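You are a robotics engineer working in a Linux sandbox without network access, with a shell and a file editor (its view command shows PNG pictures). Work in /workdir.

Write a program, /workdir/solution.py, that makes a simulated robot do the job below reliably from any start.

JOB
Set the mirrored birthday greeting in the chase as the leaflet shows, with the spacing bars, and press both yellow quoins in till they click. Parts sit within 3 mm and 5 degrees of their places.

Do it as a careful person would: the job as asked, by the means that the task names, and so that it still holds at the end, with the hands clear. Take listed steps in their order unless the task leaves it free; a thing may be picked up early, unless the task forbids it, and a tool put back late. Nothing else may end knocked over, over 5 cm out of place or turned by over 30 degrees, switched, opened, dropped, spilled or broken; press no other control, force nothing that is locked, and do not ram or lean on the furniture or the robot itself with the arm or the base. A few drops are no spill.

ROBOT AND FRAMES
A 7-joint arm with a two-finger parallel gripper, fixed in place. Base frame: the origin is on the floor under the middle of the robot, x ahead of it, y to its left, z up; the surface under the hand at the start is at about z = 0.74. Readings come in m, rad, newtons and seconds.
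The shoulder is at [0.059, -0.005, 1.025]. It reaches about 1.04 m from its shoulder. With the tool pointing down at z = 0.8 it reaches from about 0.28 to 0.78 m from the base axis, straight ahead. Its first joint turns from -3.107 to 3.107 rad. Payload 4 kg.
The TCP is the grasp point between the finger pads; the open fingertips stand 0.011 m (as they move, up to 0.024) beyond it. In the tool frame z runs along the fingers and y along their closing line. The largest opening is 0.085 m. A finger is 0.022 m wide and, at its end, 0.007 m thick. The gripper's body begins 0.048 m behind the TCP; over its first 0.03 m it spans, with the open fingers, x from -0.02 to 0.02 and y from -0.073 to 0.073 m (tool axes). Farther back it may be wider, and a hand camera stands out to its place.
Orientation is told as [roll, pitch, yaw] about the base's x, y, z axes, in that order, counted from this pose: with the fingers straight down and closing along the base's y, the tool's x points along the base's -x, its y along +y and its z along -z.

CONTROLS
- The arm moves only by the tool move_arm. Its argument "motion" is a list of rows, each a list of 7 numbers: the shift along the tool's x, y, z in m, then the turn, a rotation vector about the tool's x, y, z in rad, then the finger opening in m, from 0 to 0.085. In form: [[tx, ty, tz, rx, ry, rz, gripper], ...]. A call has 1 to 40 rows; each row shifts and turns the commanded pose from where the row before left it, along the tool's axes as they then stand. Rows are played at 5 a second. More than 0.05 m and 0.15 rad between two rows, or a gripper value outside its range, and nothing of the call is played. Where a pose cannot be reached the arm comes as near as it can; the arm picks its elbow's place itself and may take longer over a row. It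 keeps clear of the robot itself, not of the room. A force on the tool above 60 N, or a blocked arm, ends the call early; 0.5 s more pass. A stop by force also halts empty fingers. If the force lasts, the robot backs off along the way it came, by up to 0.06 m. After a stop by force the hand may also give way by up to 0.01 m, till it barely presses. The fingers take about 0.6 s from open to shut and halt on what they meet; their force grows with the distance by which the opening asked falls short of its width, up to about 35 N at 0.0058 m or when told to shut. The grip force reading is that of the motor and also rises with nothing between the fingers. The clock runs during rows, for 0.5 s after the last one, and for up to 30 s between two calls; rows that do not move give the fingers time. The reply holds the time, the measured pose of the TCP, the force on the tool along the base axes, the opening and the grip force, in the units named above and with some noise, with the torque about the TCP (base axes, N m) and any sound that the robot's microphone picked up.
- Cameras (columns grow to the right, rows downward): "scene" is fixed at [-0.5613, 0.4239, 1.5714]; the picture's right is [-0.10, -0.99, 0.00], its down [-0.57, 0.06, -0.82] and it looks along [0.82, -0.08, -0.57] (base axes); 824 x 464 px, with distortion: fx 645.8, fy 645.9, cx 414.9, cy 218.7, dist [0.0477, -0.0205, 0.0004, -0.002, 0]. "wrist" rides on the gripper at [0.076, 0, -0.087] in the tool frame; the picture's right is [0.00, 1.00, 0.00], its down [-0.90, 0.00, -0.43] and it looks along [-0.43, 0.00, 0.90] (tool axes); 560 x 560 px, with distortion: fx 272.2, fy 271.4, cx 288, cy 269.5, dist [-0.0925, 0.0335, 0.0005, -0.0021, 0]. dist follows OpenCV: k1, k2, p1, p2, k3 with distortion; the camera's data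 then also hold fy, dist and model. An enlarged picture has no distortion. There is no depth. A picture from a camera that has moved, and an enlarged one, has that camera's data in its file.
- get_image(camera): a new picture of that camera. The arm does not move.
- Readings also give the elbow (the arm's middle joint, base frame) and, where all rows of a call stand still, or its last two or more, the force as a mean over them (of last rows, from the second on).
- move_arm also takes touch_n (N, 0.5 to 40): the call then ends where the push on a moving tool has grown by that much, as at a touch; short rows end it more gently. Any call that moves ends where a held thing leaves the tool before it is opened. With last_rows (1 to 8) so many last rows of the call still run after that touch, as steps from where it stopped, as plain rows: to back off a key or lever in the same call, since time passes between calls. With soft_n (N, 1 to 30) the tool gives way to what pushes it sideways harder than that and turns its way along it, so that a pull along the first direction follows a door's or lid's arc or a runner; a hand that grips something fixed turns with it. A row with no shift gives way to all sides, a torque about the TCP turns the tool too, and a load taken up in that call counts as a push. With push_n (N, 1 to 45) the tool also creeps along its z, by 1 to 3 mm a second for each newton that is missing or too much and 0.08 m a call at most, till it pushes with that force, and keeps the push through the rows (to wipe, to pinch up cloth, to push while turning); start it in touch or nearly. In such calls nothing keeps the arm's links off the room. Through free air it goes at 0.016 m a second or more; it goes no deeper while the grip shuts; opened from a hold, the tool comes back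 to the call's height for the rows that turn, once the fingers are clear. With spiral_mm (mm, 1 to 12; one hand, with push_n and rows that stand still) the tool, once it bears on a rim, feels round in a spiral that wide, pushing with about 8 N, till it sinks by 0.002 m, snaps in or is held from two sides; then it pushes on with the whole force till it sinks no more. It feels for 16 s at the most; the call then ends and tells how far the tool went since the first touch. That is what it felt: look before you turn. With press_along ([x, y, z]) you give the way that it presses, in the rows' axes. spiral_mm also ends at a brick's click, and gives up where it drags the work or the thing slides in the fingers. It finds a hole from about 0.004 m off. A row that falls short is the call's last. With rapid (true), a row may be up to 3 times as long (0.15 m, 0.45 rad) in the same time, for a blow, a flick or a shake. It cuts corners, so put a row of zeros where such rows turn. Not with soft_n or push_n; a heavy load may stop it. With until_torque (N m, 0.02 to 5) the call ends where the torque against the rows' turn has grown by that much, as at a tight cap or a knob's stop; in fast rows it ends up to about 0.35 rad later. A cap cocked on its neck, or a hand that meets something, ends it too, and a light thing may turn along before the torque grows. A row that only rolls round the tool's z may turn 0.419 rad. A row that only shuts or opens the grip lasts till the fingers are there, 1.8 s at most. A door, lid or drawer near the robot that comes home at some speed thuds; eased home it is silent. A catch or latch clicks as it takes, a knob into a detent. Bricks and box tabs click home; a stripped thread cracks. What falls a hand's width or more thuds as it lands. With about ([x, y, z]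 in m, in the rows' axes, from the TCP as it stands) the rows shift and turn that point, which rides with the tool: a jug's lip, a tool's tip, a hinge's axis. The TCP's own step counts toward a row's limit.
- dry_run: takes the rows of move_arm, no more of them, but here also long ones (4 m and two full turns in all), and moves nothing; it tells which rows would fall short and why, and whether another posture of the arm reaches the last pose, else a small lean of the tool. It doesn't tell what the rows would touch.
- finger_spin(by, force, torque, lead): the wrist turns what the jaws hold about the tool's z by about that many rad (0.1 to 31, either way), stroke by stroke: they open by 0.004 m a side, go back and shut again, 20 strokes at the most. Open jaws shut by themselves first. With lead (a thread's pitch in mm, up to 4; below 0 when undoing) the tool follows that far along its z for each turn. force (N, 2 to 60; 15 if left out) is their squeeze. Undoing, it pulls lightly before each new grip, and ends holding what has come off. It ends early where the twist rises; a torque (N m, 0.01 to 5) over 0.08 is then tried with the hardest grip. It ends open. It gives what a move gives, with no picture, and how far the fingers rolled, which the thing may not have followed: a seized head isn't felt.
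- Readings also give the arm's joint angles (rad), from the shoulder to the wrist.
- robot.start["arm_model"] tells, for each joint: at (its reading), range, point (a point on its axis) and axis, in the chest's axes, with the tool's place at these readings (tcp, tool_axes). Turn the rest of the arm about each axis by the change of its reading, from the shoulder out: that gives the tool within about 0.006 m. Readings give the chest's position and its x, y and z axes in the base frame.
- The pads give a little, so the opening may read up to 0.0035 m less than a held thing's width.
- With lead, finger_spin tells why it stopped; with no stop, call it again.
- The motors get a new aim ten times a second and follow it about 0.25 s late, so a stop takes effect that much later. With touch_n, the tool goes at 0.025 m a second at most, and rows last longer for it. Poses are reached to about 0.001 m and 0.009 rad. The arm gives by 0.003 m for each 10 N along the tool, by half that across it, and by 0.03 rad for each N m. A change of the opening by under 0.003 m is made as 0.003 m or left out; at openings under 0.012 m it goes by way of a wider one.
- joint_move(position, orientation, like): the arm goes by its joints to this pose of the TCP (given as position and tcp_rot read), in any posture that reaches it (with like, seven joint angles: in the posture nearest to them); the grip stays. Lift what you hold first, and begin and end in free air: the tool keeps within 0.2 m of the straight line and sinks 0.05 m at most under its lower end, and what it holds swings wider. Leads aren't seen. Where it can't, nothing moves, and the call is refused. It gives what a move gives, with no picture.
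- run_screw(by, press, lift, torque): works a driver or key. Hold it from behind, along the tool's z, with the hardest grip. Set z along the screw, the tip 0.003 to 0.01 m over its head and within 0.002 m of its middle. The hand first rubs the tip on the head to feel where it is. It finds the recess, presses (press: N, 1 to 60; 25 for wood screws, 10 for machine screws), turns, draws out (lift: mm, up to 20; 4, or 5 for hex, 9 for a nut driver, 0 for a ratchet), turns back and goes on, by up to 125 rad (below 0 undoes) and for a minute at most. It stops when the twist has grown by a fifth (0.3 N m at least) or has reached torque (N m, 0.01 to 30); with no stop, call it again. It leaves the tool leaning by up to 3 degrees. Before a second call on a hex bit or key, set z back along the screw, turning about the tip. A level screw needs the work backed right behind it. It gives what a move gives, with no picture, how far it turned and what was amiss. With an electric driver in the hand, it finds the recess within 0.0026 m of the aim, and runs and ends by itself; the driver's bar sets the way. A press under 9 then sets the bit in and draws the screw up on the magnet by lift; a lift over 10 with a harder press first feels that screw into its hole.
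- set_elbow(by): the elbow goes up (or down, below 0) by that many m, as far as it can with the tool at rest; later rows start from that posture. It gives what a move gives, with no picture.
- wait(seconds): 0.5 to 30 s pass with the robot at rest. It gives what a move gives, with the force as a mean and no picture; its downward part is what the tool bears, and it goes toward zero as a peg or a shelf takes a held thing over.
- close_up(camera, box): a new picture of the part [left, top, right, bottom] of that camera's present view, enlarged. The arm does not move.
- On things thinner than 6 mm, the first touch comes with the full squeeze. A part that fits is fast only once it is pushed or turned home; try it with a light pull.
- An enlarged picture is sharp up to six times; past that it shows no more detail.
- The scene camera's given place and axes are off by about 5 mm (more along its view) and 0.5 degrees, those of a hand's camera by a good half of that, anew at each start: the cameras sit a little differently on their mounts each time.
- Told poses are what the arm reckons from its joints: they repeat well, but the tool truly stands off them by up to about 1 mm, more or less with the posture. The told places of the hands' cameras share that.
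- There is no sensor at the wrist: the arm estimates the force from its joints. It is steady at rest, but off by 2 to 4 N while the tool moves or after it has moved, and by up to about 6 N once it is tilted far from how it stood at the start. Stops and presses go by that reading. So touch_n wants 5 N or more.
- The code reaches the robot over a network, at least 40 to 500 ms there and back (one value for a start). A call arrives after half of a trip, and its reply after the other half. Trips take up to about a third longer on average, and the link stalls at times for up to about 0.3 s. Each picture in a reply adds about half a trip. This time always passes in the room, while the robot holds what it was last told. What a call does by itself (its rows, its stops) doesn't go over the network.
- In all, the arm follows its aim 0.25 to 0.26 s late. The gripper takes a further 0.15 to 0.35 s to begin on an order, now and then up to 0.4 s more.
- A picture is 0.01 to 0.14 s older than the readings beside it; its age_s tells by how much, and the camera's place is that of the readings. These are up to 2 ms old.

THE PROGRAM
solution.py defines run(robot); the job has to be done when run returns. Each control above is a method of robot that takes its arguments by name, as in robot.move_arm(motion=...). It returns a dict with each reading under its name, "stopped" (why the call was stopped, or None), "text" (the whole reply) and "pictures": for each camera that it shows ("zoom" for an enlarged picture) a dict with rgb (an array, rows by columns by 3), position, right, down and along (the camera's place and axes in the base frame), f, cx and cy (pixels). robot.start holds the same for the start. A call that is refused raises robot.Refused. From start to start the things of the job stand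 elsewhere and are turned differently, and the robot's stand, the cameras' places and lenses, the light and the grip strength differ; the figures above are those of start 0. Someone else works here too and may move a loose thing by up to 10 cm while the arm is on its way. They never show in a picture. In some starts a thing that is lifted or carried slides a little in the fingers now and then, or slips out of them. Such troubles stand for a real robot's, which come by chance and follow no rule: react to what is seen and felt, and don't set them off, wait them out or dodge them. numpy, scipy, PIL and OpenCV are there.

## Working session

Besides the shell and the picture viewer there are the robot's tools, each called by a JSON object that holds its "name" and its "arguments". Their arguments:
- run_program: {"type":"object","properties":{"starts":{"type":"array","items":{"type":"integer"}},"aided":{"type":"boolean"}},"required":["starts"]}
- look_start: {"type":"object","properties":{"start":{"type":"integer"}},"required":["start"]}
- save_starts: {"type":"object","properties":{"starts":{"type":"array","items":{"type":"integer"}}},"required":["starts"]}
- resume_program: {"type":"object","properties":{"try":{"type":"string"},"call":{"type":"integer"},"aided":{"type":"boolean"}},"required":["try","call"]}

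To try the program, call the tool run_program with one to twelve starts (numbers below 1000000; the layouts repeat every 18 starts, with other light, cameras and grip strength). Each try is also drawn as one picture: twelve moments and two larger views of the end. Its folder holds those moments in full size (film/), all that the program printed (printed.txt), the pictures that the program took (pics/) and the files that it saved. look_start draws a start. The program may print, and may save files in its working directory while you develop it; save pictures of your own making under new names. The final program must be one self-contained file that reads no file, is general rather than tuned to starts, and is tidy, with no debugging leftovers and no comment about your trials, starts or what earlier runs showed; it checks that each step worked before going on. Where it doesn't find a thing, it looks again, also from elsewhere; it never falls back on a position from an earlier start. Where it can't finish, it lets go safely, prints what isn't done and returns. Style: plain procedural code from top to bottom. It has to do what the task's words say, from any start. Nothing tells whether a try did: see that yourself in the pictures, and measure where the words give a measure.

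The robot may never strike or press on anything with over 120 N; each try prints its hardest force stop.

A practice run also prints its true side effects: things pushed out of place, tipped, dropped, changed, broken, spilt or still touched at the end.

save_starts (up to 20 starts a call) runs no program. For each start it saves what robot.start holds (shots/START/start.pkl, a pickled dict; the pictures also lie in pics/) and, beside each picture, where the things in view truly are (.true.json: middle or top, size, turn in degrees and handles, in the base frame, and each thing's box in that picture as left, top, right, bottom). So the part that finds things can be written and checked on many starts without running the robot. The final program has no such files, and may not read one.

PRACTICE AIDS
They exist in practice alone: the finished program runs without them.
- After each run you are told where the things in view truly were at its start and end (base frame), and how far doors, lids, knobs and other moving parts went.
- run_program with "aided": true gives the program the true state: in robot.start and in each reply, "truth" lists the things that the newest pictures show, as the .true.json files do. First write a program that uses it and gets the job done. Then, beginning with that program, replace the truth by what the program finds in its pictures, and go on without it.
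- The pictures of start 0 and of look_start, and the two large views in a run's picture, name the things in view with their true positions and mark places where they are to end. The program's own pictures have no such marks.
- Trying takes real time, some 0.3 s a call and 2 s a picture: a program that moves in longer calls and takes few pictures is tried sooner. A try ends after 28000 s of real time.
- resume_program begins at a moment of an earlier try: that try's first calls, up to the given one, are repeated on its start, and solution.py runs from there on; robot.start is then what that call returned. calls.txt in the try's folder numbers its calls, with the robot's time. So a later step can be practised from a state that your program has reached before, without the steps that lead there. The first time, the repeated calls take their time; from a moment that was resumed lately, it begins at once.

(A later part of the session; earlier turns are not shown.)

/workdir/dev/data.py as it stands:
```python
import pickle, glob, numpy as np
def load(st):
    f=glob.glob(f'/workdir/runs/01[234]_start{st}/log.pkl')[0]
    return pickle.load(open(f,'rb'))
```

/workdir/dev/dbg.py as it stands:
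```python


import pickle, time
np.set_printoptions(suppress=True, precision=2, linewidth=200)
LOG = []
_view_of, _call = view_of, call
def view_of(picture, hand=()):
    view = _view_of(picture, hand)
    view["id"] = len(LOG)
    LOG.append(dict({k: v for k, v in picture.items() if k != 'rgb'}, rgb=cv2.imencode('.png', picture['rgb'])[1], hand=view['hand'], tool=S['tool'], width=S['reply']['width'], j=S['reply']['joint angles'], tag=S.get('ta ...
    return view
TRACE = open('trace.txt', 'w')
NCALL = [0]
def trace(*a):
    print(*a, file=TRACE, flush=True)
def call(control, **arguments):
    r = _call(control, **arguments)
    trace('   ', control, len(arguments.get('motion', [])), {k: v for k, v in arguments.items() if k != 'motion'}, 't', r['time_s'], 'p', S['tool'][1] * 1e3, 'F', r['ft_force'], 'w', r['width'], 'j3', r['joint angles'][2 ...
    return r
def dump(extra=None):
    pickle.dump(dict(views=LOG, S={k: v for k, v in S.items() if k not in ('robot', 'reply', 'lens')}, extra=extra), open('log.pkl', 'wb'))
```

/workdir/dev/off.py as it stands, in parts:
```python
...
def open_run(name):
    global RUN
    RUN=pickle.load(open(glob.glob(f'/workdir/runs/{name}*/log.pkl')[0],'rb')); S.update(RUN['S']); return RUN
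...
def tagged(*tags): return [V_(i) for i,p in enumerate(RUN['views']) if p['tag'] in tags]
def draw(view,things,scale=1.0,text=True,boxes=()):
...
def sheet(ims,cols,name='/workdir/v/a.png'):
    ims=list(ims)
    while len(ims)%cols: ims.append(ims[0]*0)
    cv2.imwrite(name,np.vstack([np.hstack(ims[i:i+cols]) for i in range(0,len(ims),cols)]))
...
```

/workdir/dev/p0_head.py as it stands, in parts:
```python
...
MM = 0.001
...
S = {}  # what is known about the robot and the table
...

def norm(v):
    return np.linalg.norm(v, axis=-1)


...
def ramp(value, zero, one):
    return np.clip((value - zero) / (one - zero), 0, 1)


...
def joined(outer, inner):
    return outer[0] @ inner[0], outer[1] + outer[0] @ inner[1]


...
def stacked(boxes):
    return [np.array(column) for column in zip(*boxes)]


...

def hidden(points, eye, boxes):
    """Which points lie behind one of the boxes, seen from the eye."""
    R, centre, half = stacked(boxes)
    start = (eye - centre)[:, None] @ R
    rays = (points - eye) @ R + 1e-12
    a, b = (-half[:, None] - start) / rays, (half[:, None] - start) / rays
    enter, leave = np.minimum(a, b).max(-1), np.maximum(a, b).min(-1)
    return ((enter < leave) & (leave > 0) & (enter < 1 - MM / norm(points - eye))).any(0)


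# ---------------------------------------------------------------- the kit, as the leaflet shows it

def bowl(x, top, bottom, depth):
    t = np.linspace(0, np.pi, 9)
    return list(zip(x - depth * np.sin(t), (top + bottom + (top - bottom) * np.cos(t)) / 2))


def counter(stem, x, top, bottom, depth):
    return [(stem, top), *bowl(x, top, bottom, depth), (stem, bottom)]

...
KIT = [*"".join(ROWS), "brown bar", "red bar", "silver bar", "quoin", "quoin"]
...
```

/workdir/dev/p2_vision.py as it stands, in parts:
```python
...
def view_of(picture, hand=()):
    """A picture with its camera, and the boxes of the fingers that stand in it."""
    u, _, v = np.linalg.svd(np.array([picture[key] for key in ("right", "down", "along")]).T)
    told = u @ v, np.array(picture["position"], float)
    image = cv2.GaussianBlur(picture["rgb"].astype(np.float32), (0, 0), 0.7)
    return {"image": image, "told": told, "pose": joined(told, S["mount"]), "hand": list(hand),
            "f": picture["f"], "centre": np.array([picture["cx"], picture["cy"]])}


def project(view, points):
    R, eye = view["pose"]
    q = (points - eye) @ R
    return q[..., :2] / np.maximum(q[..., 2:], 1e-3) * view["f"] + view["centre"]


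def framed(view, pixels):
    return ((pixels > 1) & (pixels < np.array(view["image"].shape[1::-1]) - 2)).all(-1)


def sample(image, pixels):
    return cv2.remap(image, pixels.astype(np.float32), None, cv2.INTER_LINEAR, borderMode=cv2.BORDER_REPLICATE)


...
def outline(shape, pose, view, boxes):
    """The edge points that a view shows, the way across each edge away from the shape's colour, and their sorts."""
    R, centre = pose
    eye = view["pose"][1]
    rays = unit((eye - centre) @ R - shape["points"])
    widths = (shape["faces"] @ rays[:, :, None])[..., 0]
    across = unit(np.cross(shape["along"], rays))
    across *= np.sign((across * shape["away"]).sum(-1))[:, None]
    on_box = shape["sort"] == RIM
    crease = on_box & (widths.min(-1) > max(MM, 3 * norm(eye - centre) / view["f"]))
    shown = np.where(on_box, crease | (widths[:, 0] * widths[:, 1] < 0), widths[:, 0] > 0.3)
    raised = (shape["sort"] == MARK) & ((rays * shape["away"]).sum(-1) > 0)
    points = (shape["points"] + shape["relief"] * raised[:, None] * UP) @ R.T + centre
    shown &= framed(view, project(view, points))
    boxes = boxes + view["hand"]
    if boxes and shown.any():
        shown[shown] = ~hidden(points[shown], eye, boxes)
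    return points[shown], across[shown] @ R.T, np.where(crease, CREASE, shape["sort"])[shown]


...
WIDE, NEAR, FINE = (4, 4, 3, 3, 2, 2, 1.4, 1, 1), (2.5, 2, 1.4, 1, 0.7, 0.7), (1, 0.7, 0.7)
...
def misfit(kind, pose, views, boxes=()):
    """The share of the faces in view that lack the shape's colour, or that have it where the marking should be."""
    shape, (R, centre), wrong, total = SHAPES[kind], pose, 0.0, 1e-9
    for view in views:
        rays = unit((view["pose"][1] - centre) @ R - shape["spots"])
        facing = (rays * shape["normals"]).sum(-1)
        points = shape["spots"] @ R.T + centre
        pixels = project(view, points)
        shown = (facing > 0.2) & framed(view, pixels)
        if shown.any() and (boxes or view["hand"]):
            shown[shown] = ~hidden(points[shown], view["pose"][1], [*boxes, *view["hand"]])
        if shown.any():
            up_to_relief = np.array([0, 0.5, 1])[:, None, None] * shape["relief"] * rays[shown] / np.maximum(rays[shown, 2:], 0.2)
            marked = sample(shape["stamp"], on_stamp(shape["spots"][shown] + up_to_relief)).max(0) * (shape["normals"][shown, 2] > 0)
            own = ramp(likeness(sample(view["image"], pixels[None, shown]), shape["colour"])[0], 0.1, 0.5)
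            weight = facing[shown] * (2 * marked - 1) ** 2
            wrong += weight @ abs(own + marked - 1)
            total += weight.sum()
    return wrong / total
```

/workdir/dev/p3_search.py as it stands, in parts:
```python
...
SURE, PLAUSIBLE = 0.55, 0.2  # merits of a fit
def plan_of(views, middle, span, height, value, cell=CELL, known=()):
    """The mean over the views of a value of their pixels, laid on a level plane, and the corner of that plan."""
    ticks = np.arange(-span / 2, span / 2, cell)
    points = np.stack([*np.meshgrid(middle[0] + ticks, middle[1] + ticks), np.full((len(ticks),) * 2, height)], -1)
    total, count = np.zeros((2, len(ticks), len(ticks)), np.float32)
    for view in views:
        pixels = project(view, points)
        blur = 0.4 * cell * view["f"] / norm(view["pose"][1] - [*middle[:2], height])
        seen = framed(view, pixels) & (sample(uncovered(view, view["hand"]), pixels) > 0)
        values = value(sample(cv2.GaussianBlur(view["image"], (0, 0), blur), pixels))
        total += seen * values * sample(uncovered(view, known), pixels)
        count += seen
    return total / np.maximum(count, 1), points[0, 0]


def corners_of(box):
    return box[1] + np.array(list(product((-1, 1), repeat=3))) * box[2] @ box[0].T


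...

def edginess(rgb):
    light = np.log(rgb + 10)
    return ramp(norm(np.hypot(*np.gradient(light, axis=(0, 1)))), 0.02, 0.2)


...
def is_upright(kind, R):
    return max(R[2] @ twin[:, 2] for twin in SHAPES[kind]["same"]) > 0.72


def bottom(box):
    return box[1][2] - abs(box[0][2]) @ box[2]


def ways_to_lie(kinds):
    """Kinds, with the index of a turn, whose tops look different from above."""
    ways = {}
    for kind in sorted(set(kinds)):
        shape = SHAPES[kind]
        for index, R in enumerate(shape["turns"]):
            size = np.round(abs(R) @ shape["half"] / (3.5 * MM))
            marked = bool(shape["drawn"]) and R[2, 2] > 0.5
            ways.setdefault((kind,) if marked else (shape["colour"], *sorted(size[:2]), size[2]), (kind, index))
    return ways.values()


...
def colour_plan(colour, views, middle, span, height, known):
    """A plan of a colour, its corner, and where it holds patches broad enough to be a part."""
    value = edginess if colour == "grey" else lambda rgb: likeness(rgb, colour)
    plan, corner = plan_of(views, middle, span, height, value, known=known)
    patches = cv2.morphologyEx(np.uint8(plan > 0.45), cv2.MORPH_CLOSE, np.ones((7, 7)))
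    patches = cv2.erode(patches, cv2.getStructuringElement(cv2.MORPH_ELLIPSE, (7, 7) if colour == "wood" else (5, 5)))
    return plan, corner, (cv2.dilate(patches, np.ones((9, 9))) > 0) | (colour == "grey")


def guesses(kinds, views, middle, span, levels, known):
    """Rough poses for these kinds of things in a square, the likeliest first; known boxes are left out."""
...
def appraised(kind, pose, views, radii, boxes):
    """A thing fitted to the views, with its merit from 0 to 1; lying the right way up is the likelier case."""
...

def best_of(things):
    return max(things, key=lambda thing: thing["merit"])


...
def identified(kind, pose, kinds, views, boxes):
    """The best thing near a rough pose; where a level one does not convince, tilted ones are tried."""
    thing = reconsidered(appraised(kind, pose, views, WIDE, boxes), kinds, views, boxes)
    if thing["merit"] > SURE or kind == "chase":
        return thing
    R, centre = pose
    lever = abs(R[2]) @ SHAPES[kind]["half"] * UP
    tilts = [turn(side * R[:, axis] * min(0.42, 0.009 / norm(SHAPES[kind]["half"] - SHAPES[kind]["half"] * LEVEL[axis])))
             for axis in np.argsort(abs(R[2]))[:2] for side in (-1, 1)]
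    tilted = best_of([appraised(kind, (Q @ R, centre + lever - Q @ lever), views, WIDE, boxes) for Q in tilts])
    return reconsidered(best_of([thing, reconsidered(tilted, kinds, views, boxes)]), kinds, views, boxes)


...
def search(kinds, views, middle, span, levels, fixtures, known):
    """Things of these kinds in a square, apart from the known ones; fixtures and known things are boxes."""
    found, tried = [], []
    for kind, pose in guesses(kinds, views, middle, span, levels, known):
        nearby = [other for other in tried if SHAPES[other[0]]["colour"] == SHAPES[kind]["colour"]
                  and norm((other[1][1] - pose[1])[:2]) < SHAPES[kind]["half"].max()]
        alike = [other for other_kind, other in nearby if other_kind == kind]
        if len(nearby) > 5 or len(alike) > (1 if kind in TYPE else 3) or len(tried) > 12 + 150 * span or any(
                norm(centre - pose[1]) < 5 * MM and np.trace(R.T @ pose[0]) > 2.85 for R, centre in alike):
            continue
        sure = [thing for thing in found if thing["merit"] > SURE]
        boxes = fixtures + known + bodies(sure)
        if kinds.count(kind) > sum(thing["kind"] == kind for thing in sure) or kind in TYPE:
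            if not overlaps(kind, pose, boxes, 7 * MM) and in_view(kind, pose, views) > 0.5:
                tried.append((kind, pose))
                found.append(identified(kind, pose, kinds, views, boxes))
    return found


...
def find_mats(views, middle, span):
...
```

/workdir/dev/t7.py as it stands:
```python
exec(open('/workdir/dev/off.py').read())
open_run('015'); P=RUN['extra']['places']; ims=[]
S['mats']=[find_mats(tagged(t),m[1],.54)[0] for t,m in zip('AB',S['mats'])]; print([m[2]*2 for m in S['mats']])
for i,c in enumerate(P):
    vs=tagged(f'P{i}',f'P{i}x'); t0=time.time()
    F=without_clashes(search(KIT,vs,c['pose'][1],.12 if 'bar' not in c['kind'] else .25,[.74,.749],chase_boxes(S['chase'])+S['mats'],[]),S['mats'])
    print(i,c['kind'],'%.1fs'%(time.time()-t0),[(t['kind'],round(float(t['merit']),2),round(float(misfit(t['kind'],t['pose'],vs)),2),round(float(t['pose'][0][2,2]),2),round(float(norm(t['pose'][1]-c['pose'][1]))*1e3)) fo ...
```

```bash
cd /workdir/dev; python3 - <<'EOF'
s=open('p3_search.py').read()
s=s.replace('''cv2.MORPH_CLOSE, np.ones((7, 7)))''','''cv2.MORPH_CLOSE, np.ones((11, 11)))''')
s=s.replace('''sure = [thing for thing in found if thing["merit"] > SURE]''','''sure = [thing for thing in found if is_sure(thing)]''')
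s=s.replace('''    if thing["merit"] > SURE or kind == "chase":''','''    if is_sure(thing) or kind == "chase":''')
s=s.replace('''def best_of(''','''def is_sure(thing):
    """A bare or narrow wooden face also fits a part of a larger block, so it has to fit better to convince."""
    plain = thing["kind"] == "I" or not is_upright(thing["kind"], thing["pose"][0])
    return thing["merit"] > SURE + 0.13 * plain


def best_of(''')
open('p3_search.py','w').write(s)
EOF
python3 -m cProfile -s tottime t7.py | cut -c1-170 | head -48
```

```text
[array([0.25, 0.24, 0.01]), array([0.25, 0.24, 0.01])]
0 brown bar 6.6s [('brown bar', 0.79, 0.0, 0.99, 1), ('silver bar', 0.44, 0.08, 1.0, 80)]
1 P 8.8s [('P', 0.74, 0.0, 0.01, 2)]
2 quoin 5.9s [('quoin', 0.88, 0.01, 1.0, 1)]
3 Y 18.6s [('H', 0.66, 0.02, -0.01, 2)]
4 red bar 8.2s [('red bar', 0.73, 0.02, 1.0, 1), ('silver bar', 0.34, 0.0, 1.0, 85), ('I', 0.25, 0.14, -0.43, 166)]
5 * 22.1s [('I', 0.31, 0.18, -0.92, 9)]
6 R 7.9s [('R', 0.76, 0.02, 1.0, 2)]
7 quoin 9.8s [('quoin', 0.72, 0.05, 1.0, 1)]
8 silver bar 6.8s [('silver bar', 0.86, 0.0, 1.0, 1), ('red bar', 0.74, 0.05, 1.0, 92), ('quoin', 0.7, 0.02, 1.0, 101), ('brown bar', 0.63, 0.07, 0.99, 85)]
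9 P 11.1s [('P', 0.88, 0.02, 1.0, 1), ('*', 0.32, 0.12, 1.0, 55)]
10 T 10.2s [('T', 0.89, 0.01, 1.0, 1)]
11 * 13.9s [('*', 0.84, 0.02, 1.0, 1), ('T', 0.25, 0.24, -0.96, 55)]
12 Y 5.9s [('I', 0.86, 0.03, 1.0, 61), ('Y', 0.84, 0.03, 1.0, 1), ('I', 0.41, 0.06, -0.32, 63)]
13 Y 10.6s [('Y', 0.87, 0.02, 1.0, 1), ('A', 0.77, 0.03, 1.0, 61)]
14 I 11.7s [('I', 0.86, 0.03, 1.0, 1), ('T', 0.75, 0.03, 1.0, 72), ('Y', 0.54, 0.01, 1.0, 61)]
15 H 10.1s [('H', 0.87, 0.01, 1.0, 1), ('I', 0.47, 0.0, -0.94, 62), ('I', 0.28, 0.09, -0.34, 58)]
16 A 10.5s [('A', 0.83, 0.03, 1.0, 1), ('I', 0.33, 0.17, 0.85, 54)]
17 A 7.8s [('A', 0.83, 0.02, 1.0, 1)]
18 B 5.5s [('B', 0.74, 0.03, 1.0, 1)]
19 H 7.9s [('H', 0.8, 0.01, 1.0, 1)]
20 P 10.1s [('I', 0.29, 0.01, -0.09, 48)]
         86642722 function calls (86628068 primitive calls) in 211.305 seconds

   Ordered by: internal time

   ncalls  tottime  percall  cumtime  percall filename:lineno(function)
  4884999   50.115    0.000   50.115    0.000 {method 'reduce' of 'numpy.ufunc' objects}
    21642   17.443    0.001   17.443    0.001 {filter2D}
   138552   16.131    0.000   93.588    0.001 p2_vision.py:80(find_edges)
   251974   12.757    0.000   51.709    0.000 p0_head.py:91(hidden)
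    46839    9.843    0.000   66.354    0.001 p2_vision.py:175(misfit)
   138552    8.794    0.000   41.270    0.000 p2_vision.py:60(outline)
   555370    7.571    0.000    7.571    0.000 p2_vision.py:17(project)
  1536008    5.454    0.000   14.167    0.000 _linalg.py:2623(norm)
   367890    5.091    0.000    5.091    0.000 {remap}
   252561    3.911    0.000   14.157    0.000 p2_vision.py:42(likeness)
   252561    3.824    0.000    3.824    0.000 p2_vision.py:31(tint)
   268382    3.697    0.000   12.035    0.000 numeric.py:1556(cross)
  1018986    3.575    0.000    7.888    0.000 p0_head.py:45(ramp)
  1440568    3.494    0.000    4.106    0.000 _methods.py:98(_clip)
  1610421    2.853    0.000    4.479    0.000 numeric.py:1420(normalize_axis_tuple)
   121332    2.341    0.000   91.845    0.001 p2_vision.py:107(edge_equations)
   272426    2.189    0.000    4.960    0.000 p2_vision.py:23(framed)
  2176571    2.055    0.000    2.055    0.000 {built-in method numpy.array}
   805146    2.046    0.000    7.431    0.000 numeric.py:1482(moveaxis)
     1191    1.988    0.002    1.988    0.002 {GaussianBlur}
   172625    1.924    0.000    2.549    0.000 _index_tricks_impl.py:344(__getitem__)
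```

```bash
cd /workdir/dev; python3 - <<'EOF'
s=open('p0_head.py').read()
a=s.index('def hidden'); b=s.index('# ---------------------------------------------------------------- the kit')
s=s[:a]+'''def hidden(points, eye, boxes):
    """Which points lie behind one of the boxes, seen from the eye."""
    R, centre, half = stacked(boxes)
    start = np.einsum("bi,bij->jb", eye - centre, R)[..., None]
    rays = R.transpose(2, 0, 1) @ (points - eye).T + 1e-12
    a, b = (-half.T[..., None] - start) / rays, (half.T[..., None] - start) / rays
    enter, leave = np.minimum(a, b).max(0), np.maximum(a, b).min(0)
    return ((enter < leave) & (leave > 0) & (enter < 1 - 1.5 * MM / norm(points - eye))).any(0)


def corners_of(box):
    return box[1] + np.array(list(product((-1, 1), repeat=3))) * box[2] @ box[0].T


def bottom(box):
    return box[1][2] - abs(box[0][2]) @ box[2]


'''+s[b:]
s=s.replace('''def norm(v):
    return np.linalg.norm(v, axis=-1)
''','''def dot(a, b):
    return np.einsum("...i,...i", a, b)


def norm(v):
    return np.sqrt(dot(v, v))
''')
s=s.replace('''    return np.clip((value - zero) / (one - zero), 0, 1)''','''    return np.minimum(np.maximum((value - zero) / (one - zero), 0), 1)''')
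open('p0_head.py','w').write(s)

s=open('p2_vision.py').read()
s=s.replace('''    """A picture with its camera, and the boxes of the fingers that stand in it."""''','''    """A picture with its camera, and a mask that leaves out the boxes of the fingers."""''')
s=s.replace('''    return {"image": image, "told": told, "pose": joined(told, S["mount"]), "hand": list(hand),
            "f": picture["f"], "centre": np.array([picture["cx"], picture["cy"]])}
''','''    view = {"image": image, "told": told, "pose": joined(told, S["mount"]),
            "f": picture["f"], "centre": np.array([picture["cx"], picture["cy"]])}
    view["mask"] = cv2.erode(uncovered(view, hand), np.ones((5, 5)), borderValue=0)
    return view


def uncovered(view, boxes):
    mask = np.ones(view["image"].shape[:2], np.uint8)
    for box in boxes:
        cv2.fillConvexPoly(mask, cv2.convexHull(np.int32(np.clip(project(view, corners_of(box)), -3000, 3000))), 0)
    return mask
''')
s=s.replace('''    return ((pixels > 1) & (pixels < np.array(view["image"].shape[1::-1]) - 2)).all(-1)''',
'''    return sample(view["mask"], np.atleast_3d(pixels.T).T).reshape(pixels.shape[:-1]) > 0''')
s=s.replace('''    boxes = boxes + view["hand"]
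''','')
s=s.replace('''        if shown.any() and (boxes or view["hand"]):
            shown[shown] = ~hidden(points[shown], view["pose"][1], [*boxes, *view["hand"]])''','''        if shown.any() and boxes:
            shown[shown] = ~hidden(points[shown], view["pose"][1], boxes)''')
s=s.replace('(across * shape["away"]).sum(-1)','dot(across, shape["away"])').replace('(rays * shape["away"]).sum(-1)','dot(rays, shape["away"])').replace('(rays * shape["normals"]).sum(-1)','dot(rays, shape["normals"])')
s=s.replace('widths = (shape["faces"] @ rays[:, :, None])[..., 0]','widths = dot(shape["faces"], rays[:, None])')
s=s.replace('''sample(view["mask"], np.atleast_3d(pixels.T).T).reshape(pixels.shape[:-1]) > 0''','''sample(view["mask"], pixels if pixels.ndim == 3 else pixels[None]).reshape(pixels.shape[:-1]) > 0''')
open('p2_vision.py','w').write(s)

s=open('p3_search.py').read()
a=s.index('def corners_of'); b=s.index('def edginess'); s=s[:a]+s[b:]
a=s.index('def bottom'); b=s.index('def ways_to_lie'); s=s[:a]+s[b:]
s=s.replace('''framed(view, pixels) & (sample(uncovered(view, view["hand"]), pixels) > 0)''','framed(view, pixels)').replace('uncovered(view, view["hand"])','view["mask"]')
open('p3_search.py','w').write(s)
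s=open('dbg.py').read()
s=s.replace("hand=view['hand']","hand=list(hand)")
open('dbg.py','w').write(s)
EOF
cat > t9.py <<'EOF'
exec(open('/workdir/dev/off.py').read())
open_run('015'); P=RUN['extra']['places']; ims=[]
S['mats']=[find_mats(tagged(t),m[1],.54)[0] for t,m in zip('AB',S['mats'])]
_id=identified
def identified(kind,pose,kinds,views,boxes):
    a=appraised(kind,pose,views,WIDE,boxes); m0=misfit(kind,pose,views)
    t=_id(kind,pose,kinds,views,boxes)
    print('  ',kind,round(pose[0][2,2]),(pose[1]-c['pose'][1])*1e3,'misfit0 %.2f first %.2f'%(m0,a['merit']),'->',t['kind'],'%.2f %.2f'%(t['merit'],t['pose'][0][2,2]),(t['pose'][1]-c['pose'][1])*1e3)
    return t
for i in (5,3,9):
    c=P[i]; vs=tagged(f'P{i}',f'P{i}x'); t0=time.time()
    F=search([k for k in KIT if k!='silver bar'],vs,c['pose'][1],.12,[.74,.749],S['mats'],[]); print(i,time.time()-t0)
    if i==5:
        print([(k,round(p[0][2,2]),((p[1]-c['pose'][1])*1e3).round()) for k,p in guesses(['*'],vs,c['pose'][1],.12,[.74,.749],[])][:8])
        print(appraised('*',c['pose'],vs,WIDE,S['mats']))
        ims=[cv2.resize(np.uint8(255*x),(400,400),interpolation=0) for x in (colour_plan('wood',vs,c['pose'][1],.12,.768,[])[k] for k in (0,2))]
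        ims=[cv2.cvtColor(i,cv2.COLOR_GRAY2BGR) for i in ims]+[cv2.resize(draw(v,[]),(400,400)) for v in vs]
sheet(ims,3)
EOF
python3 t9.py
```

```text
   I -1 [ -7.5  -13.5   -3.93] misfit0 0.28 first 0.09 -> I 0.30 -0.90 [ -3.46 -12.52   2.3 ]
   I -1 [ 6.   12.   -3.93] misfit0 0.26 first 0.15 -> I 0.18 -0.91 [6.99 9.2  1.28]
   I 0 [ -3.   -12.     0.57] misfit0 0.23 first 0.16 -> I 0.20 -0.26 [ -2.14 -10.8    0.78]
   B -1 [ -3.   -12.    -3.93] misfit0 0.23 first 0.13 -> B 0.16 -0.10 [ -1.88 -10.18  -4.81]
   I 0 [ 4.5  10.5   0.57] misfit0 0.27 first 0.13 -> I 0.17 -0.37 [ 2.78  7.43 -2.68]
   B -1 [ 7.5  -4.5  -3.93] misfit0 0.18 first 0.08 -> P 0.26 -0.66 [ 2.95 -3.13  0.79]
   B -1 [ 4.5   9.   -3.93] misfit0 0.30 first 0.07 -> P 0.12 -0.53 [ 0.47  5.66 -5.02]
   * -1 [-1.5  -7.5  -3.93] misfit0 0.27 first 0.12 -> Y 0.15 -1.00 [-1.06 -4.51 -4.  ]
   * -1 [  1.5  -10.5   -3.93] misfit0 0.27 first 0.08 -> H 0.10 -1.00 [ 0.18 -7.88 -4.93]
   P 1 [ -1.5  -27.    -3.93] misfit0 0.39 first 0.02 -> P 0.05 0.88 [  0.86 -22.12  -3.94]
   I -1 [-13.5    4.5   -3.93] misfit0 0.38 first 0.25 -> I 0.31 -0.92 [-8.35  3.02 -3.15]
   B -1 [ 4.5  13.5  -3.93] misfit0 0.38 first 0.06 -> T 0.09 -0.02 [ 2.98 11.58 -7.79]
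   P 1 [-24.   -13.5   -3.93] misfit0 0.46 first 0.02 -> P 0.02 0.99 [-22.74 -15.13  -6.91]
   I -1 [-28.5  -55.5   -3.93] misfit0 0.61 first 0.00 -> I 0.01 -0.89 [-27.58 -61.99  -8.91]
   I -1 [ 42.   -54.    -3.93] misfit0 0.60 first 0.00 -> I 0.01 0.99 [ 45.68 -49.81  -1.27]
   P 1 [12.   22.5  -3.93] misfit0 0.37 first 0.05 -> P 0.06 1.00 [11.68 21.73 -4.72]
   H 1 [-13.5    4.5   -3.93] misfit0 0.30 first 0.06 -> H 0.15 0.92 [-8.98  3.32 -3.47]
   P 1 [  6.   -25.5    5.07] misfit0 0.41 first 0.02 -> P 0.04 0.91 [  2.11 -23.54   5.93]
   H 1 [-13.5    4.5   -3.93] misfit0 0.28 first 0.07 -> H 0.15 0.89 [-8.7   3.13 -3.23]
   I -1 [-28.5  -55.5   -3.93] misfit0 0.54 first 0.01 -> I 0.03 -0.90 [-38.53 -63.52  -4.96]
   P 1 [21.   10.5   5.07] misfit0 0.39 first 0.03 -> P 0.04 0.93 [19.13  6.23  4.83]
   T 1 [  6.   -25.5   -3.93] misfit0 0.42 first 0.05 -> P 0.06 -0.02 [  6.07 -22.46  -6.86]
   T 1 [ 6.   22.5  -3.93] misfit0 0.44 first 0.04 -> T 0.04 0.99 [ 7.17 22.94 -6.44]
   quoin 1 [-28.5   49.5   -7.93] misfit0 0.76 first 0.00 -> quoin 0.00 1.00 [-25.85  48.07  -6.27]
   quoin -1 [-28.5   49.5   -7.93] misfit0 0.73 first 0.00 -> quoin 0.00 -1.00 [-26.41  48.15  -6.47]
   B -1 [-28.5  -52.5   -3.93] misfit0 0.72 first 0.00 -> B 0.00 -1.00 [-27.12 -53.54  -3.6 ]
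   quoin 1 [-39.    52.5   -7.93] misfit0 0.74 first 0.00 -> quoin 0.02 -1.00 [-48.96  58.01  -6.52]
   quoin 1 [-33.    52.5   -7.93] misfit0 0.75 first 0.00 -> quoin 0.00 1.00 [-33.89  57.07  -6.59]
   I 0 [22.5  -9.   12.57] misfit0 0.60 first 0.00 -> I 0.08 -0.31 [14.75 -8.61 12.25]
   T 1 [ 1.5  28.5   5.07] misfit0 0.52 first 0.01 -> T 0.01 0.98 [ 3.9  26.59  2.56]
   P 1 [-21.     4.5   -3.93] misfit0 0.45 first 0.03 -> P 0.03 0.99 [-20.66   4.9   -4.14]
5 13.085912227630615
[('*', 0, array([ 6., -8.,  1.])), ('*', 1, array([-5.,  0., -4.])), ('*', 0, array([ 8., -8.,  1.])), ('*', -1, array([ 8., -6., -4.])), ('*', -1, array([ 8., -8., -4.])), ('*', 1, array([-5.,  2., -4.])), ('*', -1, array([ 6., -8., -4.])), ('*', -1, array([ 5., -9., -4.]))]
{'kind': '*', 'pose': (array([[-0.81, -0.43, -0.39],
       [ 0.39, -0.9 ,  0.19],
       [-0.44, -0.  ,  0.9 ]]), array([ 0.34, -0.39,  0.76])), 'merit': np.float64(0.7764410032707374)}
   I 0 [ 0.   -1.5   4.52] misfit0 0.11 first 0.40 -> I 0.60 0.00 [-0.49 -0.67  7.85]
   B -1 [0.   0.   0.02] misfit0 0.10 first 0.52 -> H 0.66 -0.01 [-0.38 -0.68  1.71]
   * -1 [1.5  0.   0.02] misfit0 0.24 first 0.21 -> P 0.59 -0.06 [ 0.2  -0.54  3.27]
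   I 0 [ 4.5  -1.5  -4.48] misfit0 0.07 first 0.23 -> I 0.32 -0.02 [ 2.23 -1.11  1.74]
   B -1 [1.5  0.   0.02] misfit0 0.11 first 0.52 -> H 0.66 -0.01 [-0.38 -0.68  1.71]
   * -1 [1.5  0.   0.02] misfit0 0.25 first 0.10 -> T 0.19 -0.08 [ 1.56 -0.19  3.17]
   P 1 [  6.   -22.5    0.02] misfit0 0.45 first 0.02 -> P 0.04 0.87 [  9.66 -20.01  -1.07]
   P 1 [ -9.   -21.     0.02] misfit0 0.40 first 0.01 -> P 0.02 0.83 [ -4.03 -22.02   1.79]
   P 1 [-15.    16.5    0.02] misfit0 0.37 first 0.03 -> P 0.03 0.97 [-14.1   12.69   1.31]
   P 1 [-13.5  -10.5    9.02] misfit0 0.39 first 0.02 -> P 0.06 0.84 [-8.37 -5.52  9.34]
   P 1 [-4.5  19.5   9.02] misfit0 0.38 first 0.03 -> P 0.06 0.90 [-1.86 13.88  8.52]
   P 1 [ 16.5  -19.5    0.02] misfit0 0.36 first 0.04 -> P 0.04 0.99 [ 15.88 -18.02  -3.13]
   I 0 [ 13.5  -13.5   -4.48] misfit0 0.34 first 0.07 -> I 0.10 0.08 [ 13.33 -12.26  -3.93]
   I 0 [-55.5   -9.    16.52] misfit0 0.73 first 0.00 -> I 0.00 0.01 [-53.88  -9.91  16.86]
   P 1 [10.5  19.5   0.02] misfit0 0.42 first 0.02 -> P 0.02 0.92 [10.03 14.48  0.56]
   T 1 [-9.   16.5   0.02] misfit0 0.43 first 0.02 -> P 0.06 -0.05 [-4.57 11.32  1.81]
   T 1 [  9.   -21.     0.02] misfit0 0.50 first 0.01 -> T 0.03 0.87 [  7.02 -16.18   2.83]
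   P 1 [16.5  12.    0.02] misfit0 0.40 first 0.03 -> P 0.03 0.94 [12.69 13.25 -0.87]
   I 0 [-54.    -9.    16.52] misfit0 0.71 first 0.00 -> I 0.00 0.13 [-49.52 -11.27  18.74]
   T 1 [  9.   -19.5    9.02] misfit0 0.43 first 0.02 -> T 0.05 0.90 [  8.8  -15.16  11.65]
   B 0 [-51.    -9.    16.52] misfit0 0.82 first 0.00 -> B 0.00 0.01 [-45.47 -10.57  20.87]
   B 0 [-51.   -10.5   16.52] misfit0 0.79 first 0.00 -> B 0.00 -0.11 [-45.32 -10.46  20.63]
3 10.645448207855225
   P 1 [ 0.   -1.5   0.24] misfit0 0.07 first 0.88 -> P 0.88 1.00 [-0.23 -0.7  -0.1 ]
   I 0 [  0.   -46.5   -4.26] misfit0 0.25 first 0.22 -> I 0.22 0.03 [ -1.25 -47.96  -4.16]
   I 0 [  0.   -45.    -4.26] misfit0 0.24 first 0.08 -> I 0.16 0.49 [ -1.41 -49.11  -0.95]
   B -1 [  1.5  -46.5    0.24] misfit0 0.29 first 0.19 -> T 0.26 -0.00 [  2.03 -48.23  -0.91]
   * -1 [  1.5  -43.5    0.24] misfit0 0.43 first 0.06 -> P 0.14 0.33 [  2.6  -48.21  -2.59]
   B -1 [  0.   -45.     0.24] misfit0 0.35 first 0.19 -> P 0.23 0.02 [  2.03 -48.51  -1.36]
   I 1 [ 22.5  -43.5    0.24] misfit0 0.34 first 0.15 -> I 0.18 0.92 [ 18.44 -47.1   -1.74]
   * 1 [  0.   -55.5    0.24] misfit0 0.14 first 0.32 -> * 0.32 1.00 [  0.41 -54.96   0.06]
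   I 1 [22.5  -3.    0.24] misfit0 0.38 first 0.07 -> I 0.08 0.99 [20.8  -3.55 -1.97]
   T 1 [ 22.5  -51.     0.24] misfit0 0.41 first 0.03 -> T 0.14 0.77 [ 15.19 -54.66  -2.91]
   P 1 [ 16.5  -34.5    0.24] misfit0 0.33 first 0.11 -> P 0.12 0.96 [ 16.74 -36.92   2.73]
   P 1 [ 24.   -43.5    0.24] misfit0 0.34 first 0.06 -> P 0.08 0.94 [ 21.54 -43.67  -2.5 ]
   I 1 [22.5  40.5   0.24] misfit0 0.44 first 0.03 -> I 0.06 0.96 [25.66 40.35 -1.71]
   I 1 [ 22.5  -43.5    0.24] misfit0 0.34 first 0.15 -> I 0.18 0.92 [ 18.44 -47.1   -1.74]
   I 1 [22.5  40.5   0.24] misfit0 0.44 first 0.03 -> I 0.06 0.96 [25.66 40.35 -1.71]
   P 1 [ 24.   -57.     0.24] misfit0 0.44 first 0.02 -> Y 0.03 0.92 [ 19.5  -62.61   0.55]
   I 1 [22.5  -1.5   0.24] misfit0 0.38 first 0.07 -> I 0.07 0.99 [20.81 -1.18 -2.02]
   * -1 [ -4.5  -37.5    0.24] misfit0 0.50 first 0.01 -> R 0.03 0.87 [ -4.89 -41.23   0.88]
   I 0 [ 10.5  -21.     7.74] misfit0 0.53 first 0.00 -> I 0.04 -0.00 [  5.51 -12.39  10.14]
   A 1 [ 18.   -28.5    0.24] misfit0 0.36 first 0.05 -> A 0.10 0.91 [ 13.59 -30.04  -2.32]
   I 0 [-7.5  22.5   7.74] misfit0 0.64 first 0.00 -> I 0.14 -0.01 [-3.59 11.09 -1.92]
   I 1 [12.   21.    0.24] misfit0 0.49 first 0.05 -> I 0.05 0.95 [16.58 20.93 -2.93]
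   I 0 [  4.5  -24.     7.74] misfit0 0.52 first 0.00 -> I 0.07 -0.06 [  3.61 -16.28  10.89]
   Y 1 [ 22.5  -58.5    0.24] misfit0 0.43 first 0.01 -> Y 0.12 0.55 [ 12.14 -56.02  -2.66]
   H 1 [-12.   -60.     0.24] misfit0 0.36 first 0.12 -> H 0.13 1.00 [-10.2  -56.07  -0.38]
   H 1 [-12.   -60.     0.24] misfit0 0.35 first 0.09 -> H 0.13 0.99 [-10.2  -56.05  -0.33]
   P 1 [-10.5  -31.5    0.24] misfit0 0.50 first 0.01 -> P 0.07 0.96 [ -6.81 -34.99  -4.83]
   T 1 [ 21.   -12.     0.24] misfit0 0.47 first 0.04 -> T 0.04 0.99 [ 18.85 -13.04   3.12]
   I 0 [-9.   21.    7.74] misfit0 0.62 first 0.00 -> I 0.19 -0.01 [-2.9   9.33 -2.52]
   Y 1 [19.5   4.5   0.24] misfit0 0.46 first 0.02 -> A 0.06 0.71 [11.49  2.77 -2.11]
   T 1 [10.5  19.5   0.24] misfit0 0.51 first 0.00 -> B 0.06 0.94 [12.61 19.43 -8.67]
9 7.113741159439087
```

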